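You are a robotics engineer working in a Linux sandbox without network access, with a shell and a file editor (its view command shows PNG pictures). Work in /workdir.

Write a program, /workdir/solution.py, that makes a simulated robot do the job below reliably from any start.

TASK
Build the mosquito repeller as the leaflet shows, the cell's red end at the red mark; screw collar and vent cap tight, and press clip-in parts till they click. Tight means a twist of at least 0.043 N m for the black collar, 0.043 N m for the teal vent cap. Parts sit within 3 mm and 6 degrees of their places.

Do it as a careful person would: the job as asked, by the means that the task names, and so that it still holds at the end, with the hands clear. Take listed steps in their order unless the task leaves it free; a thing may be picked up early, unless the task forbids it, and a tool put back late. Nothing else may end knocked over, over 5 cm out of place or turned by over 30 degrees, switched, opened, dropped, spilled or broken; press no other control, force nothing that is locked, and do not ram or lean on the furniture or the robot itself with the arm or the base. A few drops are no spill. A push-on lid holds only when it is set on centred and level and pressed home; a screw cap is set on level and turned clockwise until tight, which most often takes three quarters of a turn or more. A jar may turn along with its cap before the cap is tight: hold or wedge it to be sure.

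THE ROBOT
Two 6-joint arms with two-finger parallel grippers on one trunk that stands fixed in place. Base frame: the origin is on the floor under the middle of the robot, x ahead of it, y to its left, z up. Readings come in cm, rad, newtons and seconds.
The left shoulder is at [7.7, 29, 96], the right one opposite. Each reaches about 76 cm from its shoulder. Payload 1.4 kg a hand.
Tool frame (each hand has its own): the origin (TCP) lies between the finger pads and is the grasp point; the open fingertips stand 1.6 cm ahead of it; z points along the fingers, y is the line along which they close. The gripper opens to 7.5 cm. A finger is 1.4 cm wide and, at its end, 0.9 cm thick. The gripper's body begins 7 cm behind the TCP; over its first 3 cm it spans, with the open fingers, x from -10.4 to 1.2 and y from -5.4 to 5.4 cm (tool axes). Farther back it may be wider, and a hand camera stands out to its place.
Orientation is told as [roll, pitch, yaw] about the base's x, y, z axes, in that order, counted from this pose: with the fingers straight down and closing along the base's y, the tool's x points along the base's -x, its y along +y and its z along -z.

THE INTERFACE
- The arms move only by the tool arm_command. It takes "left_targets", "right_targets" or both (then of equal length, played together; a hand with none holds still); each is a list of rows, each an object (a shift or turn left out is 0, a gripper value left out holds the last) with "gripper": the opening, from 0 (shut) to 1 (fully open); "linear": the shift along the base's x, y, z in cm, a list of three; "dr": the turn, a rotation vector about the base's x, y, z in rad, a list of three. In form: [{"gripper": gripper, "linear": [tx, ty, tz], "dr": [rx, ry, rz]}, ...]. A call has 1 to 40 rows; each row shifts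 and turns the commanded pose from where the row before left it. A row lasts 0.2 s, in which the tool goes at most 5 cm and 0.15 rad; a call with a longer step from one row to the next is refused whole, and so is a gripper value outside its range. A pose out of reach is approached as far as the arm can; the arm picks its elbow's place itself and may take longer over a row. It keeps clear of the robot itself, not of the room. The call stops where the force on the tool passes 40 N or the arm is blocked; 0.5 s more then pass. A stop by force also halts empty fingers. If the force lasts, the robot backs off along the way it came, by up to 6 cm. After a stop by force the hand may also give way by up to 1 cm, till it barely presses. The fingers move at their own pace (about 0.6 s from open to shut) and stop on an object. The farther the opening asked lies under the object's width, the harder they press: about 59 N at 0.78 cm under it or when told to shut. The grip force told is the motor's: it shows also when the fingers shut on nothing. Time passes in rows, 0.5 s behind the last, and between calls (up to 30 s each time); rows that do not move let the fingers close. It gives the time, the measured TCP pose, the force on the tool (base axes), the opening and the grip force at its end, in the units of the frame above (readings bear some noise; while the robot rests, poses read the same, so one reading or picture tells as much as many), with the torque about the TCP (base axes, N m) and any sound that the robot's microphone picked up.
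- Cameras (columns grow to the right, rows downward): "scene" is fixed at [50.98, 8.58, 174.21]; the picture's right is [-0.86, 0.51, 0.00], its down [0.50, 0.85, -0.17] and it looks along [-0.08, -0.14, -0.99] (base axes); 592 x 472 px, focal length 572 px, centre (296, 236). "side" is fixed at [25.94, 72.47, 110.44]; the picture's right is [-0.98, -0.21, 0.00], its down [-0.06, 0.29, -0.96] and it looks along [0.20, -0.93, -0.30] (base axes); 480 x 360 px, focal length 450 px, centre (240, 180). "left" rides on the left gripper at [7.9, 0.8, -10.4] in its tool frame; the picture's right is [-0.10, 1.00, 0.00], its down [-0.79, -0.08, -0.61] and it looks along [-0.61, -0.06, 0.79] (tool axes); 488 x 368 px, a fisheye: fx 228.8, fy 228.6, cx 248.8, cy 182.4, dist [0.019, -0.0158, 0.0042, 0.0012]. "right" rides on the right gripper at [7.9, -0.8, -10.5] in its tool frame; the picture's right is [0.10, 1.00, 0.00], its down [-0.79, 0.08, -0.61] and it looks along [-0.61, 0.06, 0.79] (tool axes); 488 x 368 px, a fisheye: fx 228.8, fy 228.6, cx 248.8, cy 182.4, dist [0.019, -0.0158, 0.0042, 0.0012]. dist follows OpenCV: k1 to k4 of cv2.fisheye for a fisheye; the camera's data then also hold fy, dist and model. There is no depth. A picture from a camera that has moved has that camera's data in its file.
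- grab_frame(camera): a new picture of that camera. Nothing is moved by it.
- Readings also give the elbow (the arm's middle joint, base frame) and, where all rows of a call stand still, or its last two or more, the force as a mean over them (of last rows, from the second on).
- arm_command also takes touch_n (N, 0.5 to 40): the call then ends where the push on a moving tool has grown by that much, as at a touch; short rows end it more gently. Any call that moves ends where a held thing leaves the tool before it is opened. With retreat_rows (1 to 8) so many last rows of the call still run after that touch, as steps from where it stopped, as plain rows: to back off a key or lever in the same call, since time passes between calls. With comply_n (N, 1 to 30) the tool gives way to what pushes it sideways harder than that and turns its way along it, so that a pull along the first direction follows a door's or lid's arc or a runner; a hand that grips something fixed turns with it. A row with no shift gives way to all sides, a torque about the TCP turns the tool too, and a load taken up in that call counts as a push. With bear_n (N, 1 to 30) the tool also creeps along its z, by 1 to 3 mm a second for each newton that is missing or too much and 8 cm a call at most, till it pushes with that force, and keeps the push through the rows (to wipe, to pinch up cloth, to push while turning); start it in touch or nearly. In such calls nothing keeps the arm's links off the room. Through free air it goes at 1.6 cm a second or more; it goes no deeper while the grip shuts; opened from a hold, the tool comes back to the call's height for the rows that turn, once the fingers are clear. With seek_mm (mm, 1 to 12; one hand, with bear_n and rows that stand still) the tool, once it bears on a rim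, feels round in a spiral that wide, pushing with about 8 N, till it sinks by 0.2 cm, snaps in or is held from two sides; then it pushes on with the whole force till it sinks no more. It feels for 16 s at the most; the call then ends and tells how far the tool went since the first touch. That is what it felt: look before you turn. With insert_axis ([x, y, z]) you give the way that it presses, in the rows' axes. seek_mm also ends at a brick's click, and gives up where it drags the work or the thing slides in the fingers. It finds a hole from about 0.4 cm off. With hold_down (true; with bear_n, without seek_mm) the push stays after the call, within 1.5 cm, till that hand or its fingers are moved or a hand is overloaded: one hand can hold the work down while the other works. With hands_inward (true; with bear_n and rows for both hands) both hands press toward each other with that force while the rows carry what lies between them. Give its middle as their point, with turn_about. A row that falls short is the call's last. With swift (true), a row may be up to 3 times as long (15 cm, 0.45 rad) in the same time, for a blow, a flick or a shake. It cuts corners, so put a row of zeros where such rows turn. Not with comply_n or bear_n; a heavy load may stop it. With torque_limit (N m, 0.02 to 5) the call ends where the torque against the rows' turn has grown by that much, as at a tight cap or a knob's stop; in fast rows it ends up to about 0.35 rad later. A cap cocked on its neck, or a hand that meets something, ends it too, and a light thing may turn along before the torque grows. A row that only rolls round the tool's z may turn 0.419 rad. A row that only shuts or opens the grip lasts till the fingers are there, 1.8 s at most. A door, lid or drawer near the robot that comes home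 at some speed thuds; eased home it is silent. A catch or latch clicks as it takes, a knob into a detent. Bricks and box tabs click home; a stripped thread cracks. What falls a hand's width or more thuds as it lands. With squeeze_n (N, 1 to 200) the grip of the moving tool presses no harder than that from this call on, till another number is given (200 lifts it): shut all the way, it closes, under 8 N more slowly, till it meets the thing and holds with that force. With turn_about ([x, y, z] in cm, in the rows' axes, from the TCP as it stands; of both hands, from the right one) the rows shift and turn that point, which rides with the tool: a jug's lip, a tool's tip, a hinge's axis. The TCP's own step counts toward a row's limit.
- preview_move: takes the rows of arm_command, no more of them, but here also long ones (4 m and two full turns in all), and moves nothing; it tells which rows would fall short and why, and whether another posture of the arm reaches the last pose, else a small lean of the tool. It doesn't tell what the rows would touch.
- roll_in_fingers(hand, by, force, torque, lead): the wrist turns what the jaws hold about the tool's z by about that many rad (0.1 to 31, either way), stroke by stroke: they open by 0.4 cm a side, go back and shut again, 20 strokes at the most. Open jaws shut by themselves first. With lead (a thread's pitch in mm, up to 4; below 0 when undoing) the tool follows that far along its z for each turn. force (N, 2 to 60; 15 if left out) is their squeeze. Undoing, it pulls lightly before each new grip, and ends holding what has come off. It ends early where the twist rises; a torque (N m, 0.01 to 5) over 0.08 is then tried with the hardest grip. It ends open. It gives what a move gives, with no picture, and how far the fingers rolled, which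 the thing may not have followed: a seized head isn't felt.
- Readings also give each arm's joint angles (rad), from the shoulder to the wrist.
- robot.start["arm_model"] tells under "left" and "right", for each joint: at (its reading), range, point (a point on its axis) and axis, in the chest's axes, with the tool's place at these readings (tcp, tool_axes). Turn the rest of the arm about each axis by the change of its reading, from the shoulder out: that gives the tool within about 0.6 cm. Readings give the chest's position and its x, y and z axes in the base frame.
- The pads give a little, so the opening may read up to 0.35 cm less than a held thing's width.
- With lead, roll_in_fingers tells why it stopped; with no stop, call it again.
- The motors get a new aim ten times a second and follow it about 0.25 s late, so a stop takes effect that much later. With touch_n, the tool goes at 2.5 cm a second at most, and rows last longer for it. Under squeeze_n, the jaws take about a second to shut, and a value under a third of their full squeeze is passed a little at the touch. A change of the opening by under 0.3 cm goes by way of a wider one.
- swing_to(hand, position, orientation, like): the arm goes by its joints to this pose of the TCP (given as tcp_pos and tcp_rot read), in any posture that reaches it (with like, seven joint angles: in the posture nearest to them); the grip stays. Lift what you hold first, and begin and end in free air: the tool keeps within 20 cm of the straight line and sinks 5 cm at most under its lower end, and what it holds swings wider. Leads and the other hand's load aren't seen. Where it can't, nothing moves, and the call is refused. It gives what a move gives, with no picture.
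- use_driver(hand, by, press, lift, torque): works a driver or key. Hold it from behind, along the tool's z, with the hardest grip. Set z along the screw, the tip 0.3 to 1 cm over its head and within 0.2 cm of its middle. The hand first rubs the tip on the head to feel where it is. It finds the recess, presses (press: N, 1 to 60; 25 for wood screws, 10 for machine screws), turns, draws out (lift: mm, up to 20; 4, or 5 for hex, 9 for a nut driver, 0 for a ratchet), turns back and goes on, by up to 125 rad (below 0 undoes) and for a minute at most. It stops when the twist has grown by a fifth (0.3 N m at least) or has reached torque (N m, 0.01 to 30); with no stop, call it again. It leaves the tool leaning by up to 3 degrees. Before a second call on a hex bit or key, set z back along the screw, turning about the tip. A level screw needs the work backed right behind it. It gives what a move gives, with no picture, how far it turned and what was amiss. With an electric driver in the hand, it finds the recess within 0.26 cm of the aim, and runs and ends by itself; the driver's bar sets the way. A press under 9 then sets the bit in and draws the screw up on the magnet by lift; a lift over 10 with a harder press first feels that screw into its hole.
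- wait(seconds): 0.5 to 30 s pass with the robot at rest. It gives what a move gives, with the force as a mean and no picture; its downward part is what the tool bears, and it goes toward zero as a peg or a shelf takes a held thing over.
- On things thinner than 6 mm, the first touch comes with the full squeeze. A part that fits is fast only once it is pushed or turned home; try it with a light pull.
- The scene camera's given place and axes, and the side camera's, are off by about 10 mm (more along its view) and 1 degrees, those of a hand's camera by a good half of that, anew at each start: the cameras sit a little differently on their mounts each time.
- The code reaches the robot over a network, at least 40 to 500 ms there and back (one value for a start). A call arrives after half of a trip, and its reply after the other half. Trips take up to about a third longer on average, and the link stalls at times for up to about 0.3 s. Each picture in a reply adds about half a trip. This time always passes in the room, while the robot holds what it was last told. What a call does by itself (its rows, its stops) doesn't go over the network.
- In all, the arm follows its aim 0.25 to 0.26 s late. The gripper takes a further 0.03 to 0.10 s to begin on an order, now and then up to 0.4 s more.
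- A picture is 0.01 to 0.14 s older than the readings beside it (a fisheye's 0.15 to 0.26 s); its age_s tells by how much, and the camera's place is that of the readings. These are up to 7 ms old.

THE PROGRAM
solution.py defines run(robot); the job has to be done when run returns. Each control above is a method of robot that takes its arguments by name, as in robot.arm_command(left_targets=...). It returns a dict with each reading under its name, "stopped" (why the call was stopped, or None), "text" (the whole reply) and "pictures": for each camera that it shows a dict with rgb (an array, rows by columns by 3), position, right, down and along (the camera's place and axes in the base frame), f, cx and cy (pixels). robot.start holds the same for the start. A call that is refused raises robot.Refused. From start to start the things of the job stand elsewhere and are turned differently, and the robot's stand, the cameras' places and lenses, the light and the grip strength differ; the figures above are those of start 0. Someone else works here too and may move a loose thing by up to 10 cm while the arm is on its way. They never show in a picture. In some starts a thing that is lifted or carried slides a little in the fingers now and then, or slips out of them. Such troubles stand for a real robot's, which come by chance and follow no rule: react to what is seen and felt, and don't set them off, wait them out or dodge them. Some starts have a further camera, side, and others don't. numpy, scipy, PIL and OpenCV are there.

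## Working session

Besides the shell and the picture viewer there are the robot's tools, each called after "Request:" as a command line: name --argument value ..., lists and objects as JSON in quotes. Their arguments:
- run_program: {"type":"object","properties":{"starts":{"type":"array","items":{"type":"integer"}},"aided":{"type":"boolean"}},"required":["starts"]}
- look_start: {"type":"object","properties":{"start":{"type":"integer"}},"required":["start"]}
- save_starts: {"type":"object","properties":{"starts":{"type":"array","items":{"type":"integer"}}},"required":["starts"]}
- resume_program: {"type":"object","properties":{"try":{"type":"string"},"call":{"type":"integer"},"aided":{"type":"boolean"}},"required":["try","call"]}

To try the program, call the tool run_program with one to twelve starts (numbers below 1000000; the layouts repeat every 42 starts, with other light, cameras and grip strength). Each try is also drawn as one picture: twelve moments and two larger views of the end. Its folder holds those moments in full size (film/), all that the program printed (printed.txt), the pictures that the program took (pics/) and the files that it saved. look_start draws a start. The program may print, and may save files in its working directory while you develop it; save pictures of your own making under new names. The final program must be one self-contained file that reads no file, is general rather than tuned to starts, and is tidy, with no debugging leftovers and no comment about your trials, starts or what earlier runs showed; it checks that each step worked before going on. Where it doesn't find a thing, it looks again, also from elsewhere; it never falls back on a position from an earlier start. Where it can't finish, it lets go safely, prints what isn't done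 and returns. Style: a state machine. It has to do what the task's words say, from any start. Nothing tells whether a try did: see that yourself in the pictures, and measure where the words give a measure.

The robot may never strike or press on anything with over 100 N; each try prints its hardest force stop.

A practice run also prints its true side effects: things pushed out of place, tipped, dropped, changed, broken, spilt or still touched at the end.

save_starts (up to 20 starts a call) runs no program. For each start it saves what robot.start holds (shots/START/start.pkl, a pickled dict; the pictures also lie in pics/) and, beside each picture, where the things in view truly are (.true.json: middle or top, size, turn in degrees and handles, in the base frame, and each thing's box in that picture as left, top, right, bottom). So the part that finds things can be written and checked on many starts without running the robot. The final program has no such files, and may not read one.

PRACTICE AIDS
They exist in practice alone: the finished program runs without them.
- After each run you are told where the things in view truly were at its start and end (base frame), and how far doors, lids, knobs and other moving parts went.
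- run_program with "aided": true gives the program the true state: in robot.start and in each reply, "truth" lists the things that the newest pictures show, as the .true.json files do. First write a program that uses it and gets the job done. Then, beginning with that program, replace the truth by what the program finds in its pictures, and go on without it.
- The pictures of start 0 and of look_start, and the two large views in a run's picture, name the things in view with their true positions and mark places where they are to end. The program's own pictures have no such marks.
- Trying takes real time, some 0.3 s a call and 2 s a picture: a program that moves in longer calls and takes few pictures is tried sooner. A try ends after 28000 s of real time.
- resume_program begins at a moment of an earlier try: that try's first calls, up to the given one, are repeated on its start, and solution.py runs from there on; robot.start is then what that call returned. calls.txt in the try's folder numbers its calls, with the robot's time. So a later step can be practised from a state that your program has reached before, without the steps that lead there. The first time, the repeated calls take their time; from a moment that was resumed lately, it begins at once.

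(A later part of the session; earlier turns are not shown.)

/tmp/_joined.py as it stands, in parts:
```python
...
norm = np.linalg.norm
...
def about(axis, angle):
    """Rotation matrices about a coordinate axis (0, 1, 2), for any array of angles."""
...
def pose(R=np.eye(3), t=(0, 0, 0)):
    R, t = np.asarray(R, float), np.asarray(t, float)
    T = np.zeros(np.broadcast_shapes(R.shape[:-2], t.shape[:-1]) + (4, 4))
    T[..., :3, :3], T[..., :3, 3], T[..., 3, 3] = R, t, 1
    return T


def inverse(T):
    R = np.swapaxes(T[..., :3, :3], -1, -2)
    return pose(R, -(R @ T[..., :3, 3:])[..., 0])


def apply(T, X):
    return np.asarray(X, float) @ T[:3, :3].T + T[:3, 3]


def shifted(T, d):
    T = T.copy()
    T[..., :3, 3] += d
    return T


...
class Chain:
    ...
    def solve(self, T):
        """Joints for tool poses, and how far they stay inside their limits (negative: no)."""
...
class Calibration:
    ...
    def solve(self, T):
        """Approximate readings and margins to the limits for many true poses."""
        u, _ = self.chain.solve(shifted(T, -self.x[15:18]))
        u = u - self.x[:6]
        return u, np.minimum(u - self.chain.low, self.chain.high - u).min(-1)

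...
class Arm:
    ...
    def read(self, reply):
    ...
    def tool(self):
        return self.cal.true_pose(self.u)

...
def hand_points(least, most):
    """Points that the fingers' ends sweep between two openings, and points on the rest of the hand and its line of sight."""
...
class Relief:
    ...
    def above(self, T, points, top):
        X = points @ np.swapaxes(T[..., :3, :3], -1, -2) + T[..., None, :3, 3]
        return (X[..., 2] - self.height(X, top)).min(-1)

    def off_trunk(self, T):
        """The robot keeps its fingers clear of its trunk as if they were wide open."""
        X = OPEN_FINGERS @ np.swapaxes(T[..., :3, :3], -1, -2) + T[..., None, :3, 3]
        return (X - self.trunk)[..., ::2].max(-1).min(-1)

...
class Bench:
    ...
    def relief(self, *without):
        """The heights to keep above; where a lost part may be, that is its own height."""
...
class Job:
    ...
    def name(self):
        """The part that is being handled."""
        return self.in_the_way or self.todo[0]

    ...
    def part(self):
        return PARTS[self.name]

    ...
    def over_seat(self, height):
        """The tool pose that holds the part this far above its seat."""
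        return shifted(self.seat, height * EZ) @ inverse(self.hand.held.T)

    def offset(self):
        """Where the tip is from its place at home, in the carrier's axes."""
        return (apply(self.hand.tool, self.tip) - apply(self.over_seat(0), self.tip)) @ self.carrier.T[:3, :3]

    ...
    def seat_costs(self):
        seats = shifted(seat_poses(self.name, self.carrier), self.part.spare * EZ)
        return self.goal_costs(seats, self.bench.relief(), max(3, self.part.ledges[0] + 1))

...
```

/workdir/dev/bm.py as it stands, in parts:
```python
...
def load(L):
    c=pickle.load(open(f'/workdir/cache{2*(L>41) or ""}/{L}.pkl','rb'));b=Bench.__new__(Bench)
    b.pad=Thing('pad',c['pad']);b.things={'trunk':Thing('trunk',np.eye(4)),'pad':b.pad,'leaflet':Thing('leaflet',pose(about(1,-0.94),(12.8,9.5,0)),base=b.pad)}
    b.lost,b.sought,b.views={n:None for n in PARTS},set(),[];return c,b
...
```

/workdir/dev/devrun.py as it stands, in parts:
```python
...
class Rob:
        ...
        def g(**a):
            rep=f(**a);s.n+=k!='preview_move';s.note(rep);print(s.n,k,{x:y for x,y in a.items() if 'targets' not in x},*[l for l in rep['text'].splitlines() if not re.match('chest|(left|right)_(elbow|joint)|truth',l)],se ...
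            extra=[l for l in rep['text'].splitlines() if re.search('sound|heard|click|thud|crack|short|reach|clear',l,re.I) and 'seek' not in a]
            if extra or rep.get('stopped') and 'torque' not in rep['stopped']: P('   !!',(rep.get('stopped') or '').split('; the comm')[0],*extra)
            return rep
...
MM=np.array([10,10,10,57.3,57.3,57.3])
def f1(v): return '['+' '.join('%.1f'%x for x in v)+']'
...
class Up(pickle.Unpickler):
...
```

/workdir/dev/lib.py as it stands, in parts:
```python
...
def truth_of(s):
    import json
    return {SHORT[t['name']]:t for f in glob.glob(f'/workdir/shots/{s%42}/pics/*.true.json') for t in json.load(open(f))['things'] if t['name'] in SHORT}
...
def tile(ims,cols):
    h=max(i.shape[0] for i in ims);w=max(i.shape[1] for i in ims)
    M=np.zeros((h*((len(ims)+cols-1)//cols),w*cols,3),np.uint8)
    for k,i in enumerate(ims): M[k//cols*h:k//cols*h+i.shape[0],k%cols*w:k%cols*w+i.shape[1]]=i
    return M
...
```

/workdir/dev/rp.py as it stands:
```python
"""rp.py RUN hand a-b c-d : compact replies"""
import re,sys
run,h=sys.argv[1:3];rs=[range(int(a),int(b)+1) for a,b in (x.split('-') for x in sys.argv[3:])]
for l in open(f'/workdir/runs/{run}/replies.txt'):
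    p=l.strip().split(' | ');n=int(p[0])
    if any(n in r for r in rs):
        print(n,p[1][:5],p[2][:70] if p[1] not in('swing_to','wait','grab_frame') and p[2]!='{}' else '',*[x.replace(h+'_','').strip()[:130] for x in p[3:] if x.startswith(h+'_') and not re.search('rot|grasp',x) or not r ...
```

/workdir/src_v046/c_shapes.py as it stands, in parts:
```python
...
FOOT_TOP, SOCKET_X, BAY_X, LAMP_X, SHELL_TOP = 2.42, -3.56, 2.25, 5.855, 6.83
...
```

```bash
cd /workdir && sed -n '14,82p' runs/046_start885/log.txt | grep -v "^  rub" | cut -c1-170
```

```text
   !!  heard: snap
RELEASE #256 [0.6 0.1 -1.1] r1.2/0.8 err [0.2 -0.1 -1.0] t0 5.86 2.08 z1.8-3.4 t2 y171
PICK #266 button right stop tilt=0 5.07
PICK #292 button left final tilt=0 1.13
PRESS #321 [0.6 -0.3 2.3] r1.2/1.3 err [0.4 -0.1 -0.7] t1 5.87 -2.00 z2.1-3.7 t0 y133
   !!  heard: snap
RELEASE #324 [-0.4 -0.7 -0.9] r1.2/1.3 err [-0.5 0.2 -0.9] t1 5.87 -2.00 z1.8-3.4 t0 y133
PICK #334 refill right stop tilt=30 5.33
PICK #360 refill left final tilt=0 1.46
RELEASE #391 [0.6 -0.3 -0.2] r1.3/0.9 err [0.4 -0.2 -0.3] t1 -3.57 -0.06 z2.0-7.5 t1 y-180
  seen refill 2 0.88 rise -0.04 -3.57 -0.06 z2.0-7.4 t0 y-180
PICK #407 holder left final tilt=0 1.39
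   !!  heard: snap
RELEASE #430 [1.9 -0.6 -0.8] r0.9/1.0 err [-0.9 -1.2 -0.9] t1 -3.51 -0.18 z6.8-8.3 t1 y73
PICK #440 collar right stop tilt=0 4.53
  search collar -0.52 [-38.0 114.0 1.6] tilt 90/0 yaw -78/80.0
the collar is not where it was
RECOVER #464
  search collar 0.38 [-174.0 -30.7 -12.3] tilt 90/0 yaw 86/80.0
  search collar 0.25 [-185.5 -14.2 -12.3] tilt 90/0 yaw -129/80.0
  search collar 0.09 [-215.9 -28.5 -12.3] tilt 90/0 yaw -136/80.0
PICK #516 collar right stop tilt=0 4.49
PICK #544 collar left final tilt=0 1.17
SCREW #584 [-0.3 -0.5 6.6] r0.9/0.9 err [0.7 -0.5 0.4] t1 -3.67 -0.03 z6.9-9.2 t1 y-102
  twists 0.9:0.05 1.4:0.06 1.4:0.06 1.0:0.08 1.4:0.05 1.4:0.09 1.0:0.05 1.4:0.07 1.4:0.04 0.4:0.06 0.4:0.12 0.0:STOP 0.4:0.12 0.4:0.19 0.0:STOP
RELEASE #631 [-0.0 -1.0 1.1] r0.9/0.9 err [1.0 -0.2 0.8] t1 -3.57 -0.06 z6.3-8.5 t0 y-103
  seen collar 2 0.97 rise 0.01 -3.57 -0.06 z6.3-8.5 t0 y-103
PICK #647 wick right stop tilt=50 27.86
PICK #676 wick left final tilt=40 20.47
the fingers missed the wick
RECOVER #697
PICK #707 wick left final tilt=40 21.08
RELEASE #741 [-3.2 -3.9 3.2] r1.0/1.2 err [4.8 -0.9 -4.3] t1 -3.54 0.04 z3.1-11.6 t4 y54
  seen wick 2 0.91 rise -0.14 -3.64 0.07 z2.4-10.9 t0 y51
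PICK #760 shell right stop tilt=40 7.08
PICK #788 shell left final tilt=10 1.71
   !!  heard: pop
CAUGHT #813 [-15.0 -0.1 34.9] r1.3/0.9 err [-0.7 0.1 -0.8] t3 -4.84 -0.09 z5.9-13.6 t3 y-180
CAUGHT #821 [-14.9 -0.3 34.9] r1.3/0.8 err [-0.8 0.7 -0.8] t4 -4.74 -0.12 z5.8-13.6 t4 y-180
CAUGHT #829 [-14.9 -0.5 35.0] r1.3/0.9 err [-0.3 -0.3 -0.7] t4 -4.84 -0.09 z5.8-13.6 t4 y-180
CAUGHT #837 [-15.0 -0.9 35.1] r1.2/0.9 err [-0.8 -0.6 -0.6] t4 -4.87 -0.19 z5.8-13.6 t4 y-180
CAUGHT #845 [-15.1 -1.1 34.8] r1.3/0.9 err [-0.8 -0.3 -0.9] t3 -4.87 -0.19 z5.9-13.6 t4 y-180
CAUGHT #853 [-15.0 -1.4 34.9] r1.2/0.8 err [-0.6 0.6 -0.8] t3 -4.77 -0.21 z5.9-13.6 t4 y-180
CAUGHT #861 [-15.2 -1.5 34.7] r1.3/0.9 err [-1.2 -0.4 -0.9] t3 -4.90 -0.28 z5.9-13.6 t3 y-180
CAUGHT #869 [-15.1 -1.8 34.9] r1.2/0.9 err [-1.3 0.4 -0.8] t3 -4.80 -0.31 z5.9-13.6 t4 y-180
CAUGHT #877 [-15.3 -1.7 34.8] r1.2/0.9 err [-1.4 0.7 -0.9] t3 -4.80 -0.31 z5.9-13.6 t3 y-180
CAUGHT #885 [-15.2 -1.9 34.8] r1.2/0.9 err [-1.2 0.4 -0.9] t3 -4.80 -0.31 z5.8-13.6 t4 y-180
CAUGHT #893 [-15.2 -2.1 34.7] r1.2/0.9 err [-1.0 0.5 -0.9] t3 -4.80 -0.31 z5.8-13.6 t3 y-180
CAUGHT #901 [-15.2 -2.5 34.7] r1.2/0.9 err [-1.6 0.2 -1.0] t3 -4.83 -0.41 z5.8-13.6 t3 y-180
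CAUGHT #909 [-15.2 -2.7 34.8] r1.2/0.9 err [-1.3 0.2 -0.9] t3 -4.83 -0.41 z5.8-13.6 t3 y-180
CAUGHT #917 [-15.2 -2.8 34.8] r1.3/0.9 err [-1.2 0.2 -0.9] t3 -4.83 -0.41 z5.8-13.6 t3 y-180
CAUGHT #925 [-15.2 -3.0 34.8] r1.2/0.9 err [-1.1 0.2 -0.8] t3 -4.83 -0.41 z5.9-13.6 t3 y-180
the heater shell does not find its way in
RECOVER #925
PUT_ASIDE #927
PICK #943 shell left final tilt=10 1.78
   !!  heard: snap
RELEASE #964 [-17.8 -0.4 30.6] r1.2/0.9 err [-1.1 1.1 -1.0] t4 -4.96 -0.16 z5.4-13.2 t4 y-180
PRESS_HOME #967
   !! stopped in row 8 (left hand): the held thing left the tool
the left arm did not get through: stopped in row 8 (left hand): the held thing left the tool; the commanded pose is now the measured one
RECOVER #973
PRESS_HOME #975
the fingers missed the heater shell
RECOVER #995
PRESS_HOME #998
PRESS_HOME #1008
the fingers missed the heater shell
RECOVER #1028
```

```bash
cd /workdir && python3 dev/rp.py 046_start885 left 796-822 | cut -c1-200; ls runs/046_start885/L08[0-2]* runs/046_start885/ck08[0-2]*; export OMP_NUM_THREADS=1; cat > dev/_t.py <<'EOF'
from devrun import *
import devrun as D
run='/workdir/runs/046_start885'
for f in sorted(glob.glob(run+'/ck0[78]*')):
    job,st,n,tr=Up(open(f,'rb')).load()
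    if 785<n<822:
        h=job.hand;o=[n,st,np.round(h.u,2),np.round(h.tool[:3,3],1)]
        if h.held: o+=[f1(job.offset()*10),np.round(h.cal.solve(h.tool)[1],2),f1(gap(job.over_seat(0),h.tool)*MM)]
        print(*o,tr['foot']['centre'],tr['foot']['yaw'],tr['shell']['centre'],tr['shell']['tilt'],tr['refill']['tilt'])
print(h.chain.low,h.chain.high)
ims=[cv2.imread(f) for f in sorted(glob.glob(run+'/L08[01]*'))]
cv2.imwrite('/workdir/v/a.png',tile(ims,2))
EOF
cd dev; python3 _t.py
```

```text
796 arm_c  tcp_pos: [47.05, -2.75, 82.14] ft_force: [0.3, -0.4, 0.2] ft_torque: [0.0, -0.03, -0.01] gripper_width: 7.51
797 arm_c  tcp_pos: [46.84, -2.64, 81.97] ft_force: [-8.3, 4.3, -0.8] ft_torque: [0.0, -0.02, -0.03] gripper_width: 7.51
798 arm_c  tcp_pos: [46.92, -2.59, 81.87] ft_force: [-2.3, 1.8, -0.1] ft_torque: [0.01, -0.03, 0.06] gripper_width: 7.51
799 arm_c  tcp_pos: [47.05, -2.73, 81.9] ft_force: [-0.7, 0.2, -0.5] ft_torque: [0.01, 0.01, -0.01] gripper_width: 7.51
800 arm_c  tcp_pos: [47.05, -2.71, 81.9] ft_force: [-1.5, 0.3, -0.2] ft_torque: [0.0, -0.02, 0.0] gripper_width: 7.51
801 arm_c {'squeeze_n': 40} tcp_pos: [47.01, -2.72, 81.9] ft_force: [-0.5, 0.0, -0.2] mean force: [-0.46, 0.32, -0.17] ft_torque: [-0.05, -0.01, -0.01] gripper_width: 5.57
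802 arm_c  tcp_pos: [46.85, -2.6, 83.45] ft_force: [5.4, -3.5, -1.5] ft_torque: [-0.01, 0.01, 0.0] gripper_width: 5.57
803 arm_c  tcp_pos: [50.14, 24.23, 88.68] ft_force: [3.7, -1.7, 3.2] ft_torque: [-0.06, 0.11, 0.06] gripper_width: 5.57 heard: pop
804 wait  tcp_pos: [50.16, 24.24, 88.67] ft_force: [2.0, -1.1, 1.0] mean force: [1.74, -2.37, 2.41] ft_torque: [-0.06, 0.12, 0.1] gripper_width: 5.57
805 grab_  taken
806 arm_c  tcp_pos: [50.12, 24.49, 88.06] ft_force: [2.7, -6.5, 15.9] ft_torque: [-0.04, -0.17, -0.11] gripper_width: 5.57
807 arm_c  tcp_pos: [50.27, 24.57, 88.04] ft_force: [1.4, -5.2, 14.4] ft_torque: [-0.06, -0.13, 0.0] gripper_width: 5.57
808 arm_c  tcp_pos: [52.18, 25.78, 85.39] ft_force: [0.6, -0.8, 3.5] ft_torque: [0.01, -0.06, 0.01] gripper_width: 5.57
809 arm_c  tcp_pos: [52.14, 25.62, 85.41] ft_force: [-2.3, 0.2, 2.8] ft_torque: [0.01, -0.11, 0.02] gripper_width: 5.57
810 arm_c  tcp_pos: [52.27, 25.75, 85.28] ft_force: [-9.8, 1.1, 7.5] ft_torque: [-0.1, -0.09, 0.01] gripper_width: 5.57
811 arm_c  tcp_pos: [52.33, 25.76, 85.44] ft_force: [-0.4, -0.5, 1.5] ft_torque: [-0.03, -0.07, 0.0] gripper_width: 5.57
812 wait  tcp_pos: [52.33, 25.74, 85.45] ft_force: [0.5, 0.9, 0.4] mean force: [-0.09, 0.04, 1.03] ft_torque: [-0.06, 0.01, 0.03] gripper_width: 5.57
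813 grab_  taken
814 arm_c  tcp_pos: [52.11, 25.71, 85.44] ft_force: [3.2, -1.1, 1.6] ft_torque: [0.09, -0.04, 0.04] gripper_width: 5.57
815 arm_c  tcp_pos: [52.08, 25.73, 85.36] ft_force: [-2.8, 1.0, 2.1] ft_torque: [0.1, -0.05, 0.0] gripper_width: 5.57
816 arm_c  tcp_pos: [52.07, 25.75, 85.36] ft_force: [-4.8, 0.8, 2.3] ft_torque: [0.07, -0.12, 0.03] gripper_width: 5.57
817 arm_c  tcp_pos: [52.07, 25.71, 85.36] ft_force: [-4.0, 0.1, 2.0] ft_torque: [0.05, -0.08, 0.05] gripper_width: 5.57
818 arm_c  tcp_pos: [52.18, 25.8, 85.25] ft_force: [-8.7, 1.0, 7.6] ft_torque: [-0.07, 0.0, 0.05] gripper_width: 5.57
819 arm_c  tcp_pos: [52.25, 25.82, 85.45] ft_force: [0.0, -0.3, 1.1] ft_torque: [-0.07, -0.02, 0.0] gripper_width: 5.57
820 wait  tcp_pos: [52.25, 25.82, 85.46] ft_force: [-0.9, -0.7, 1.4] mean force: [-0.26, -0.1, 1.1] ft_torque: [-0.01, -0.04, -0.03] gripper_width: 5.57
821 grab_  taken
822 arm_c  tcp_pos: [52.1, 25.77, 85.39] ft_force: [5.0, -3.4, 5.4] ft_torque: [0.02, 0.04, 0.0] gripper_width: 5.57
runs/046_start885/L0805_foot.png
runs/046_start885/L0813_foot.png
runs/046_start885/L0821_foot.png
runs/046_start885/L0829_foot.png
runs/046_start885/ck0802.pkl
runs/046_start885/ck0805.pkl
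runs/046_start885/ck0809.pkl
runs/046_start885/ck0813.pkl
runs/046_start885/ck0817.pkl
runs/046_start885/ck0821.pkl
runs/046_start885/ck0825.pkl
runs/046_start885/ck0829.pkl
788 pick [ 0.55  0.14  0.15 -0.3  -0.   -0.  ] [28.4 41.5 97. ] [48.1, 24.0, 76.6] -163.0 [46.8, -2.6, 80.1] 0 0
802 approach [-0.51  1.09 -0.76 -0.35 -0.25  1.76] [46.8 -5.  82.9] [127.6 249.9 5.5] 0.29 [50.0 276.0 -5.4 -1.2 -0.1 -140.8] [48.1, 24.0, 76.6] -163.0 [46.6, -2.5, 81.6] 1 0
805 align [-0.24  1.03 -0.88 -0.02  0.07 -0.96] [50.6 21.6 89.1] [16.1 9.0 66.8] -0.01 [10.9 12.1 -66.7 1.4 -2.3 0.1] [48.1, 24.0, 76.6] -163.0 [50.4, 23.8, 87.9] 3 12
809 insert [-0.22  1.01 -0.72 -0.24  0.13 -0.98] [52.6 23.  85.9] [-11.7 0.2 34.2] 0.21 [-8.9 -2.5 -34.2 -0.8 2.6 -0.0] [48.2, 24.0, 76.6] -163.0 [52.8, 25.5, 84.7] 3 69
813 align [-0.22  1.02 -0.73 -0.24  0.14 -0.98] [52.8 23.1 85.9] [-15.0 -0.1 34.9] 0.21 [-11.9 -3.3 -34.9 -1.5 2.6 0.3] [48.2, 24.0, 76.6] -163.0 [52.8, 25.5, 84.7] 3 69
817 insert [-0.22  1.   -0.69 -0.27  0.13 -0.98] [52.5 23.2 85.9] [-12.8 -0.7 34.3] 0.23 [-9.4 -3.4 -34.2 -1.2 2.8 0.3] [48.2, 24.0, 76.6] -163.0 [52.7, 25.5, 84.7] 4 69
821 align [-0.22  1.   -0.7  -0.26  0.14 -0.98] [52.7 23.2 85.9] [-14.9 -0.3 34.9] 0.23 [-11.4 -3.4 -34.9 -1.6 3.0 0.4] [48.2, 24.0, 76.6] -163.0 [52.7, 25.5, 84.7] 4 69
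[-3.02 -1.54 -1.05 -3.11 -1.54 -2.06] [ 2.58  2.06  1.48 -0.03  1.54  2.06]
```

View /workdir/v/a.png

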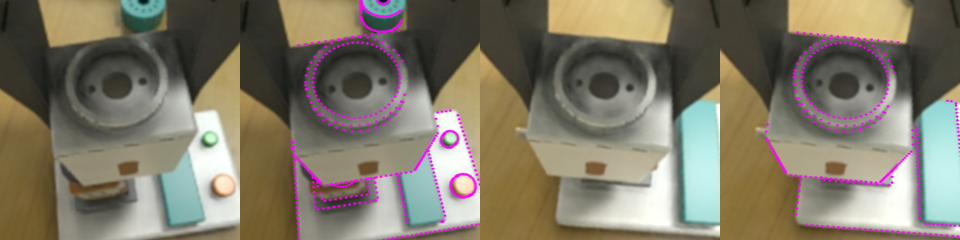

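```bash
cd /workdir && export OMP_NUM_THREADS=1; cat > dev/_t.py <<'EOF'
from devrun import *
import devrun as D
for run in sorted(glob.glob('/workdir/runs/046_*')):
    L=open(run+'/log.txt').read().splitlines()
    for i,l in enumerate(L):
        if "can't be put" in l:
            n=int(L[i+1].split('#')[1]);f=f'{run}/ck{n:04d}.pkl'
            job,st,n,tr=Up(open(f,'rb')).load();h=job.hand
            if not h.held: print(run[-3:],n,'noheld');continue
            rel=job.bench.relief();g=shifted(job.seat,job.part.spare*EZ);t=g@inverse(h.held.T);lift=max(3,job.part.ledges[0]+1)
            u,r=h.cal.solve(t);u2,r2=h.cal.solve(shifted(t,lift*EZ))
            fi,body=hand_points(job.leg.width,job.leg.width+1)
            print(run[-3:],n,job.name,h.name[0],'cost %.1f min %.1f'%(job.seat_costs()[job.turn],job.seat_costs().min()),'reach %.2f %.2f'%(r,r2),np.round(u2,2),'room fine %.2f exact %.2f body %.2f trunk %.2f'%(rel.above(t,fi,rel.fine),rel.above(t,fi,rel.exact),rel.above(t,body,rel.coarse),rel.off_trunk(t)),'tilt %.0f'%np.degrees(np.arccos(-t[2,2])))
EOF
cd dev; python3 _t.py; cd ..; grep -v "^  rub" runs/046_start905/log.txt | sed -n '1,50p' | cut -c1-150
```

```text
893 248 lens l cost 5.7 min 0.2 reach 0.47 0.38 [-0.48  0.92 -0.4  -0.42  0.   -0.45] room fine -0.90 exact 0.34 body 4.27 trunk 21.83 tilt 4
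896 500 collar l cost 5.2 min 0.1 reach 0.73 0.63 [-0.25  0.53  0.07 -0.66 -0.   -0.14] room fine -0.83 exact 0.27 body 3.64 trunk 19.50 tilt 2
905 202 cover r cost 103.9 min 103.9 reach 0.08 -0.10 [ 0.81  1.25 -1.15 -0.3  -0.12 -0.76] room fine 1.28 exact 1.28 body 3.33 trunk 22.40 tilt 10
905 278 lens r cost 103.6 min 2.2 reach 0.09 -0.07 [ 0.75  1.26 -1.12 -0.34  0.06  0.47] room fine 0.40 exact 0.40 body 0.64 trunk 20.57 tilt 7
905 315 lens r cost 105.2 min 6.4 reach 0.11 -0.04 [ 0.78  1.25 -1.09 -0.27  0.1   1.22] room fine -0.14 exact 0.22 body 0.55 trunk 17.89 tilt 5
905 378 lens r cost 105.6 min 4.0 reach 0.03 -0.27 [ 0.76  1.35 -1.32 -0.2   0.1   0.85] room fine 0.52 exact 0.52 body 2.34 trunk 20.90 tilt 7
905 383 lens r cost 5.8 min 5.8 reach 0.17 0.05 [ 0.77  1.19 -1.   -0.27  0.13  1.63] room fine -0.41 exact 0.18 body 0.70 trunk 16.77 tilt 7
908 710 wick r cost 105.4 min 105.4 reach 0.29 -0.20 [ 0.87  1.19 -1.25 -0.59  0.11  0.16] room fine 0.14 exact 0.14 body 5.70 trunk 20.21 tilt 37
916 454 lens r cost 9.1 min 0.2 reach 0.49 0.40 [ 1.16  1.02 -0.62 -0.43 -0.02 -1.02] room fine 0.47 exact 0.47 body -1.25 trunk 3.67 tilt 2
916 848 collar l cost 5.1 min 5.1 reach 0.73 0.61 [-0.29  0.24  0.46 -0.64 -0.06  0.16] room fine -0.80 exact 0.32 body 3.68 trunk 11.86 tilt 1
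916 886 collar l cost 8.2 min 4.6 reach 0.73 0.61 [-0.29  0.23  0.46 -0.64 -0.06  0.16] room fine -1.43 exact 0.50 body 3.87 trunk 11.77 tilt 0
922 245 lens l cost 6.4 min 0.2 reach 0.33 0.24 [-0.41  1.13 -0.8  -0.28 -0.01 -0.41] room fine -1.01 exact 0.30 body 4.29 trunk 27.52 tilt 0
SURVEY #0
PICK #33 cell right final tilt=20 5.73
RELEASE #65 [0.6 -3.5 4.0] r1.1/0.9 err [0.6 -0.0 -0.9] t97 2.30 -0.30 z1.4-4.4 t99 y2
  seen cell 2 0.78 rise 0.54 2.20 -0.30 z1.3-4.4 t99 y2
the heater cell is not home yet
PICK #94 cell left final tilt=11 6.03
RELEASE #133 [-0.7 -3.0 4.5] r1.0/0.7 err [3.0 0.3 2.6] t93 2.20 -0.00 z1.3-4.0 t94 y1
  seen cell 2 1.01 rise 0.00 2.20 -0.10 z1.3-3.5 t90 y0
  #146 look r NOLOC [-0.1 -0.0 -0.0 0.0 0.0 0.0]
  search cover 0.48 [6.8 6.0 -7.5] tilt 8/22 yaw -116/73.0
  #152 look r NOLOC [1.7 -0.3 1.7 -0.1 -0.4 -0.0]
PICK #156 cover right final tilt=30 6.61
CAUGHT #194 [-2.4 3.5 13.6] r1.0/1.2 err [-0.1 0.1 -0.0] t1 2.00 0.30 z3.2-5.3 t1 y-180
CAUGHT #199 [-5.7 14.1 10.5] r1.0/0.8 err [-8.4 0.2 -3.1] t3 1.70 0.60 z3.1-5.2 t1 y-180
the cell cover can't be put in from this side
RECOVER #202
PUT_ASIDE #204
PICK #219 cover right final tilt=20 4.08
PRESS #251 [-0.0 -0.0 1.6] r1.0/1.3 err [0.1 -0.3 -0.0] t1 2.20 -0.00 z2.0-4.0 t1 y-180
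   !!  heard: snap
RELEASE #253 [-0.1 -0.3 0.5] r1.0/1.3 err [0.4 -0.2 -0.2] t1 2.20 -0.00 z1.9-3.9 t1 y-180
PICK #262 lens right final tilt=10 2.46
the lamp lens can't be put in from this side
RECOVER #278
PRESS #296 [1.7 0.7 4.7] r1.3/0.9 err [0.1 -0.4 -0.9] t2 6.00 2.00 z2.3-4.0 t3 y-177
CAUGHT #301 [2.3 -1.6 3.8] r1.3/1.0 err [-0.6 0.6 -1.8] t2 6.10 1.90 z2.3-4.0 t4 y-173
the lamp lens can't be put in from this side
RECOVER #315
PUT_ASIDE #317
PICK #334 lens right final tilt=10 3.65
CAUGHT #365 [-0.1 0.3 7.5] r1.1/0.7 err [0.4 -0.3 -0.3] t0 5.80 2.00 z2.6-4.2 t1 y147
CAUGHT #370 [-2.6 3.2 6.3] r1.1/0.7 err [-0.7 -0.1 -1.5] t2 5.70 2.30 z2.6-4.2 t1 y147
CAUGHT #375 [-6.0 7.5 10.5] r1.2/0.8 err [-1.3 -0.3 -2.3] t2 5.40 2.70 z3.0-4.7 t1 y147
the lamp lens can't be put in from this side
RECOVER #378
the lamp lens can't be put in from this side
RECOVER #383
PUT_ASIDE #385
PICK #400 lens right stop tilt=0 5.64
PICK #430 lens left final tilt=0 2.13
PRESS #456 [-0.3 -0.5 2.4] r1.0/0.8 err [-0.4 -0.1 -0.4] t1 5.80 2.00 z2.1-3.8 t1 y168
   !!  heard: snap
RELEASE #458 [-0.4 -1.1 -1.1] r1.0/0.8 err [-0.7 -0.6 -0.8] t1 5.80 2.00 z1.8-3.4 t1 y168
PICK #467 button left final tilt=0 1.13
PRESS #492 [-0.0 -0.7 3.3] r1.1/1.1 err [-0.7 -0.3 -1.5] t1 5.80 -2.00 z2.3-3.9 t1 y-163
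   !!  heard: snap
RELEASE #495 [0.7 -0.4 -1.9] r1.1/1.1 err [-1.4 0.0 -1.7] t1 5.80 -2.00 z1.8-3.4 t0 y-163
PICK #505 refill right stop tilt=0 3.63
PICK #533 refill left final tilt=0 0.31
RELEASE #565 [-0.8 -0.3 4.7] r1.1/0.5 err [0.9 0.7 4.7] t1 -3.50 -0.10 z2.0-7.4 t1 y-180
```

```bash
cd /workdir && export OMP_NUM_THREADS=1; grep -n "SOCKET_X\|BAY_X\|LAMP_X" src/c_shapes.py | head -3; cat > dev/_t.py <<'EOF'
from lib import *
for L in range(42):
    tr=truth_of(L);f=tr['foot'];T=pose(about(2,np.radians(f['yaw'])),f['centre']);p=tr['pad']['centre']
    m=apply(T,[(SOCKET_X,0,0),(BAY_X,0,0),(LAMP_X,2,0),(LAMP_X,-2,0)])
    print(L,f['centre'][:2],int(f['yaw']),'pad',p[:2],'L',np.round(norm(m[:,:2]-[7.7,29],axis=1)).astype(int),'R',np.round(norm(m[:,:2]-[7.7,-29],axis=1)).astype(int))
EOF
cd dev; python3 _t.py
```

```text
130:FOOT_TOP, SOCKET_X, BAY_X, LAMP_X, SHELL_TOP = 2.42, -3.56, 2.25, 5.855, 6.83
161:    .box((SOCKET_X - 2.44, -2.13, FOOT_TOP - 0.2), (SOCKET_X + 2.44, 2.13, 3.2), colour=UNKNOWN)
162:    .patch((SOCKET_X, 0, 3.2), (1.86, 0, 0), (0, 1.57, 0), MARK)
0 [46.6, 21.5] -18 pad [48.8, -7.5] L [36 42 46 45] R [63 65 68 64]
1 [34.1, 18.2] 111 pad [38.8, -12.5] L [31 27 23 27] R [52 56 57 59]
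2 [41.9, 23.6] -66 pad [38.8, -7.5] L [33 36 40 37] R [65 62 62 58]
3 [56.0, 18.1] -162 pad [53.8, -12.5] L [53 48 46 43] R [71 65 61 63]
4 [50.0, 11.3] -90 pad [48.8, -17.5] L [45 47 50 47] R [61 57 56 53]
5 [41.3, 23.0] -173 pad [43.8, -7.5] L [38 32 29 28] R [64 60 57 60]
6 [42.1, 10.3] -89 pad [38.8, -17.5] L [38 40 44 41] R [55 51 50 47]
7 [40.6, 17.2] -179 pad [43.8, -12.5] L [38 33 30 29] R [59 55 52 55]
8 [41.7, 28.5] 78 pad [38.8, -2.5] L [33 35 34 37] R [63 69 72 73]
9 [37.1, 27.6] 157 pad [43.8, -2.5] L [33 27 23 25] R [64 64 62 66]
10 [46.9, 10.2] 7 pad [48.8, -12.5] L [41 45 48 50] R [53 57 61 59]
11 [42.5, 18.4] -100 pad [38.8, -7.5] L [36 37 39 36] R [62 57 55 53]
12 [40.7, 11.5] -97 pad [43.8, -17.5] L [36 38 42 38] R [55 50 49 46]
13 [36.0, 21.3] -91 pad [43.8, -7.5] L [29 30 33 29] R [61 56 54 52]
14 [50.1, 14.0] 22 pad [48.8, -12.5] L [42 47 48 51] R [57 62 67 65]
15 [48.6, 23.9] 2 pad [48.8, -7.5] L [38 43 47 47] R [65 68 72 69]
16 [43.4, 11.0] -91 pad [43.8, -17.5] L [39 41 45 41] R [56 52 51 48]
17 [53.7, 16.1] -84 pad [48.8, -12.5] L [47 49 52 48] R [67 63 63 59]
18 [45.6, 13.0] -12 pad [43.8, -17.5] L [38 43 47 47] R [55 58 61 58]
19 [33.3, 14.6] -133 pad [33.8, -12.5] L [30 29 31 27] R [54 48 44 45]
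20 [34.3, 14.5] 23 pad [38.8, -12.5] L [28 32 33 36] R [48 53 57 55]
21 [39.0, 17.8] 10 pad [43.8, -7.5] L [30 35 38 39] R [54 58 62 59]
22 [47.3, 24.7] -118 pad [43.8, -7.5] L [41 39 40 36] R [70 64 61 61]
23 [44.0, 10.0] -90 pad [43.8, -17.5] L [39 42 46 42] R [56 52 51 48]
24 [44.0, 20.0] -90 pad [43.8, -7.5] L [37 38 41 37] R [64 59 58 55]
25 [51.9, 21.4] -98 pad [48.8, -7.5] L [45 45 47 43] R [70 65 63 61]
26 [43.1, 14.6] -122 pad [43.8, -12.5] L [39 38 40 36] R [60 54 51 50]
27 [48.9, 6.3] -97 pad [48.8, -22.5] L [46 48 51 48] R [57 53 52 49]
28 [51.1, 18.1] 119 pad [53.8, -12.5] L [47 43 39 43] R [63 65 64 68]
29 [48.3, 5.6] -93 pad [48.8, -22.5] L [45 48 51 48] R [56 52 51 48]
30 [39.0, 20.0] -90 pad [38.8, -7.5] L [32 33 36 33] R [61 56 55 52]
31 [34.5, 25.3] -99 pad [33.8, -2.5] L [27 27 30 26] R [64 58 56 54]
32 [46.5, 6.4] 70 pad [48.8, -22.5] L [46 45 42 46] R [49 55 57 59]
33 [45.8, 13.8] 151 pad [48.8, -17.5] L [45 39 35 36] R [58 57 54 58]
34 [27.3, 19.3] -150 pad [33.8, -7.5] L [24 21 21 17] R [55 50 46 49]
35 [41.5, 8.8] -65 pad [43.8, -17.5] L [36 41 45 43] R [52 50 51 47]
36 [34.4, 18.7] 85 pad [33.8, -12.5] L [30 28 26 30] R [51 57 59 61]
37 [46.4, 14.0] 89 pad [43.8, -17.5] L [43 41 38 42] R [55 60 61 64]
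38 [51.8, 17.7] -174 pad [48.8, -7.5] L [49 43 41 39] R [67 63 59 61]
39 [41.4, 11.3] -97 pad [38.8, -17.5] L [37 39 42 39] R [56 51 49 47]
40 [49.0, 10.0] -90 pad [48.8, -17.5] L [44 46 50 47] R [59 55 55 51]
41 [32.9, 20.3] 91 pad [38.8, -7.5] L [28 26 23 27] R [52 57 60 61]
```

```bash
cd /workdir && grep -v "^  rub" runs/046_start891/log.txt | sed -n '8,48p' | cut -c1-150; echo; grep -v "^  rub" runs/046_start908/log.txt | sed -n '1,12p' | cut -c1-150; grep -v "^  rub" runs/046_start908/log.txt | tail -32 | cut -c1-230; echo; sed -n '8,16p' runs/046_start887/log.txt | cut -c1-150
```

```text
   !!  heard: snap
RELEASE #169 [0.5 0.5 0.5] r1.1/1.2 err [0.8 1.0 -0.3] t0 2.19 -0.05 z1.9-3.9 t1 y0
PICK #179 lens right stop tilt=0 4.64
PICK #207 lens left final tilt=0 1.13
PRESS #244 [-1.4 -0.5 2.7] r1.2/0.9 err [-0.1 0.3 -0.5] t12 5.86 2.05 z2.1-3.7 t0 y33
CAUGHT #249 [-1.8 -0.6 2.6] r1.2/1.1 err [-0.2 0.3 0.3] t14 5.86 2.05 z2.0-3.7 t0 y34
   !!  heard: pop
   !!  heard: snap
RELEASE #263 [-2.6 -0.7 11.2] r1.2/1.1 err [3.2 0.9 2.1] t1 5.27 1.91 z2.5-4.4 t13 y35
PRESS_HOME #266
PRESS_HOME #280
PRESS_HOME #295
PRESS_HOME #308
  seen lens 2 -0.46 rise 0.14 6.14 2.93 z2.3-3.8 t90 y104
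the lamp lens is not home yet
PICK #345 lens left stop tilt=0 13.23
PICK #372 lens right stop tilt=30 8.20
PICK #404 lens left final tilt=0 1.13
CAUGHT #430 [2.9 1.0 4.9] r1.2/1.1 err [0.4 0.5 -1.1] t4 6.05 2.13 z2.3-4.0 t5 y-55
PRESS #447 [0.3 -0.1 1.1] r1.1/0.8 err [1.0 0.3 0.1] t1 5.77 2.02 z1.9-3.5 t2 y-55
   !!  heard: snap
RELEASE #449 [-0.1 -0.5 0.1] r1.1/0.8 err [0.7 0.7 0.1] t1 5.77 2.02 z1.8-3.4 t2 y-55
PICK #458 button left free tilt=0 0.40
PUT_ASIDE #471
PICK #486 button left stop tilt=40 16.43
the fingers missed the button cap
RECOVER #507
PICK #517 button right stop tilt=30 16.49
  search button 0.66 [-1.8 0.6 0.5] tilt 90/63 yaw 16/-118.0
PICK #557 button left final tilt=56 4.11
PRESS #587 [0.8 -1.1 0.3] r1.2/1.2 err [-0.7 -0.4 -1.4] t7 5.84 -1.98 z1.9-3.7 t4 y-113
   !!  heard: snap
RELEASE #590 [0.9 -1.1 -1.4] r1.2/1.2 err [-0.8 -0.4 -1.1] t6 5.84 -1.98 z1.7-3.5 t4 y-114
PICK #599 refill left final tilt=0 0.31
CAUGHT #629 [0.5 0.8 10.8] r1.2/0.9 err [0.2 -0.4 -0.4] t1 -3.49 0.04 z3.1-8.5 t0 y0
RELEASE #639 [-0.1 0.2 -0.3] r1.2/0.9 err [0.1 0.0 -0.4] t0 -3.58 -0.00 z2.0-7.4 t1 y1
  seen refill 2 0.97 rise -0.05 -3.58 -0.00 z2.0-7.4 t0 y1
PICK #654 holder left final tilt=0 1.39
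PRESS #677 [-0.6 0.2 1.0] r0.9/1.1 err [-0.1 0.5 -1.0] t2 -3.49 0.04 z6.9-8.4 t0 y113
   !!  heard: snap
RELEASE #679 [0.0 0.6 -0.2] r0.9/1.1 err [-0.8 0.7 -0.2] t3 -3.49 0.04 z6.8-8.2 t0 y113

SURVEY #0
PICK #33 cell right stop tilt=10 5.91
PICK #61 cell left final tilt=0 1.74
the fingers missed the heater cell
RECOVER #81
PICK #90 cell left final tilt=0 3.23
CAUGHT #113 [-0.9 -2.2 8.1] r1.1/1.0 err [0.3 -0.3 -0.8] t92 2.13 -0.20 z2.1-4.4 t91 y-4
RELEASE #135 [-0.6 -1.8 4.9] r1.1/0.9 err [-0.2 -0.6 -1.0] t95 2.13 -0.20 z1.6-4.4 t96 y-29
  seen cell 2 0.73 rise 0.50 2.16 -0.06 z1.3-4.3 t98 y-35
  seen cell 4 0.85 rise 0.80 2.16 -0.06 z1.3-4.3 t98 y-35
the heater cell is not home yet
PICK #163 cell left final tilt=14 6.80
CAUGHT #755 [-1.0 1.0 58.6] r1.1/1.2 err [0.4 -0.5 -0.1] t1 -3.55 0.02 z8.2-16.7 t1 y-31
RELEASE #766 [3.2 1.7 2.2] r0.8/0.5 err [-0.1 0.1 1.5] t1 -3.81 -0.14 z2.4-10.9 t2 y-30
  seen wick 2 1.15 rise -0.15 -3.72 -0.08 z2.4-10.9 t3 y-30
PICK #784 shell left stop tilt=30 5.15
PICK #813 shell left final tilt=0 0.36
PRESS #857 [-1.6 -0.5 2.1] r1.3/1.0 err [-0.7 0.7 -1.9] t1 -3.69 0.05 z2.7-10.2 t1 y0
   !!  heard: snap
RELEASE #859 [-1.9 -0.2 -0.9] r1.3/1.0 err [-0.9 0.4 -2.0] t1 -3.69 0.05 z2.4-9.9 t1 y0
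PICK #869 ring right free tilt=0 0.10
PUT_ASIDE #881
PICK #896 ring right stop tilt=40 6.87
PICK #924 ring left final tilt=16 3.80
   !!  heard: snap, pop
RELEASE #964 [0.5 -0.3 0.7] r1.0/0.7 err [-0.0 0.3 0.9] t1 -3.64 -0.03 z8.8-11.0 t1 y-1
PRESS_HOME #967
   !!  heard: snap
PICK #986 cap left final tilt=0 0.37
   !!  heard: pop
SCREW #1012 [0.1 -0.1 4.7] r1.0/1.0 err [-0.0 -0.3 0.0] t0 -3.64 -0.03 z9.7-12.1 t0 y-104
   !!  heard: snap
   !! stopped in row 12 (left hand): the torque grew by the amount asked heard: pop
  twists 1.4:0.04 0.7:0.07 1.4:0.08 1.3:0.03 1.1:0.05 1.2:STOP 0.4:0.03 0.9:0.05 0.4:0.10 0.4:0.12 0.4:0.12 0.4:0.22 0.0:STOP
RELEASE #1055 [-4.7 0.1 0.5] r1.0/1.0 err [-22.5 12.0 -0.1] t1 -3.76 0.08 z9.2-11.8 t1 y76
PRESS_HOME #1058
  #1061 look l NOLOC [0.1 0.0 0.1 0.0 0.0 0.0] shell 0.24 [-4.1 -5.0 0.0 0.0 -0.0 3.8]
PRESS_HOME #1069
no longer in its place: heater foot
RECOVER #1072
PRESS_HOME #1086
   !!  heard: snap
  seen cap 2 1.01 rise 0.00 -3.69 -0.03 z9.2-11.6 t0 y76
FINISH #1103

   !!  heard: snap
RELEASE #168 [0.2 0.1 0.5] r1.2/1.2 err [0.1 -1.4 -0.4] t0 2.12 0.04 z1.9-3.8 t0 y-180
PICK #178 lens right stop tilt=0 4.73
PICK #202 lens left final tilt=0 1.13
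   !!  heard: snap
   !!  heard: pop
RELEASE #228 [0.1 -0.3 -0.4] r1.3/0.8 err [0.4 -0.1 -1.6] t2 5.79 2.01 z1.8-3.5 t2 y145
PRESS_HOME #231
   !!  heard: snap
```

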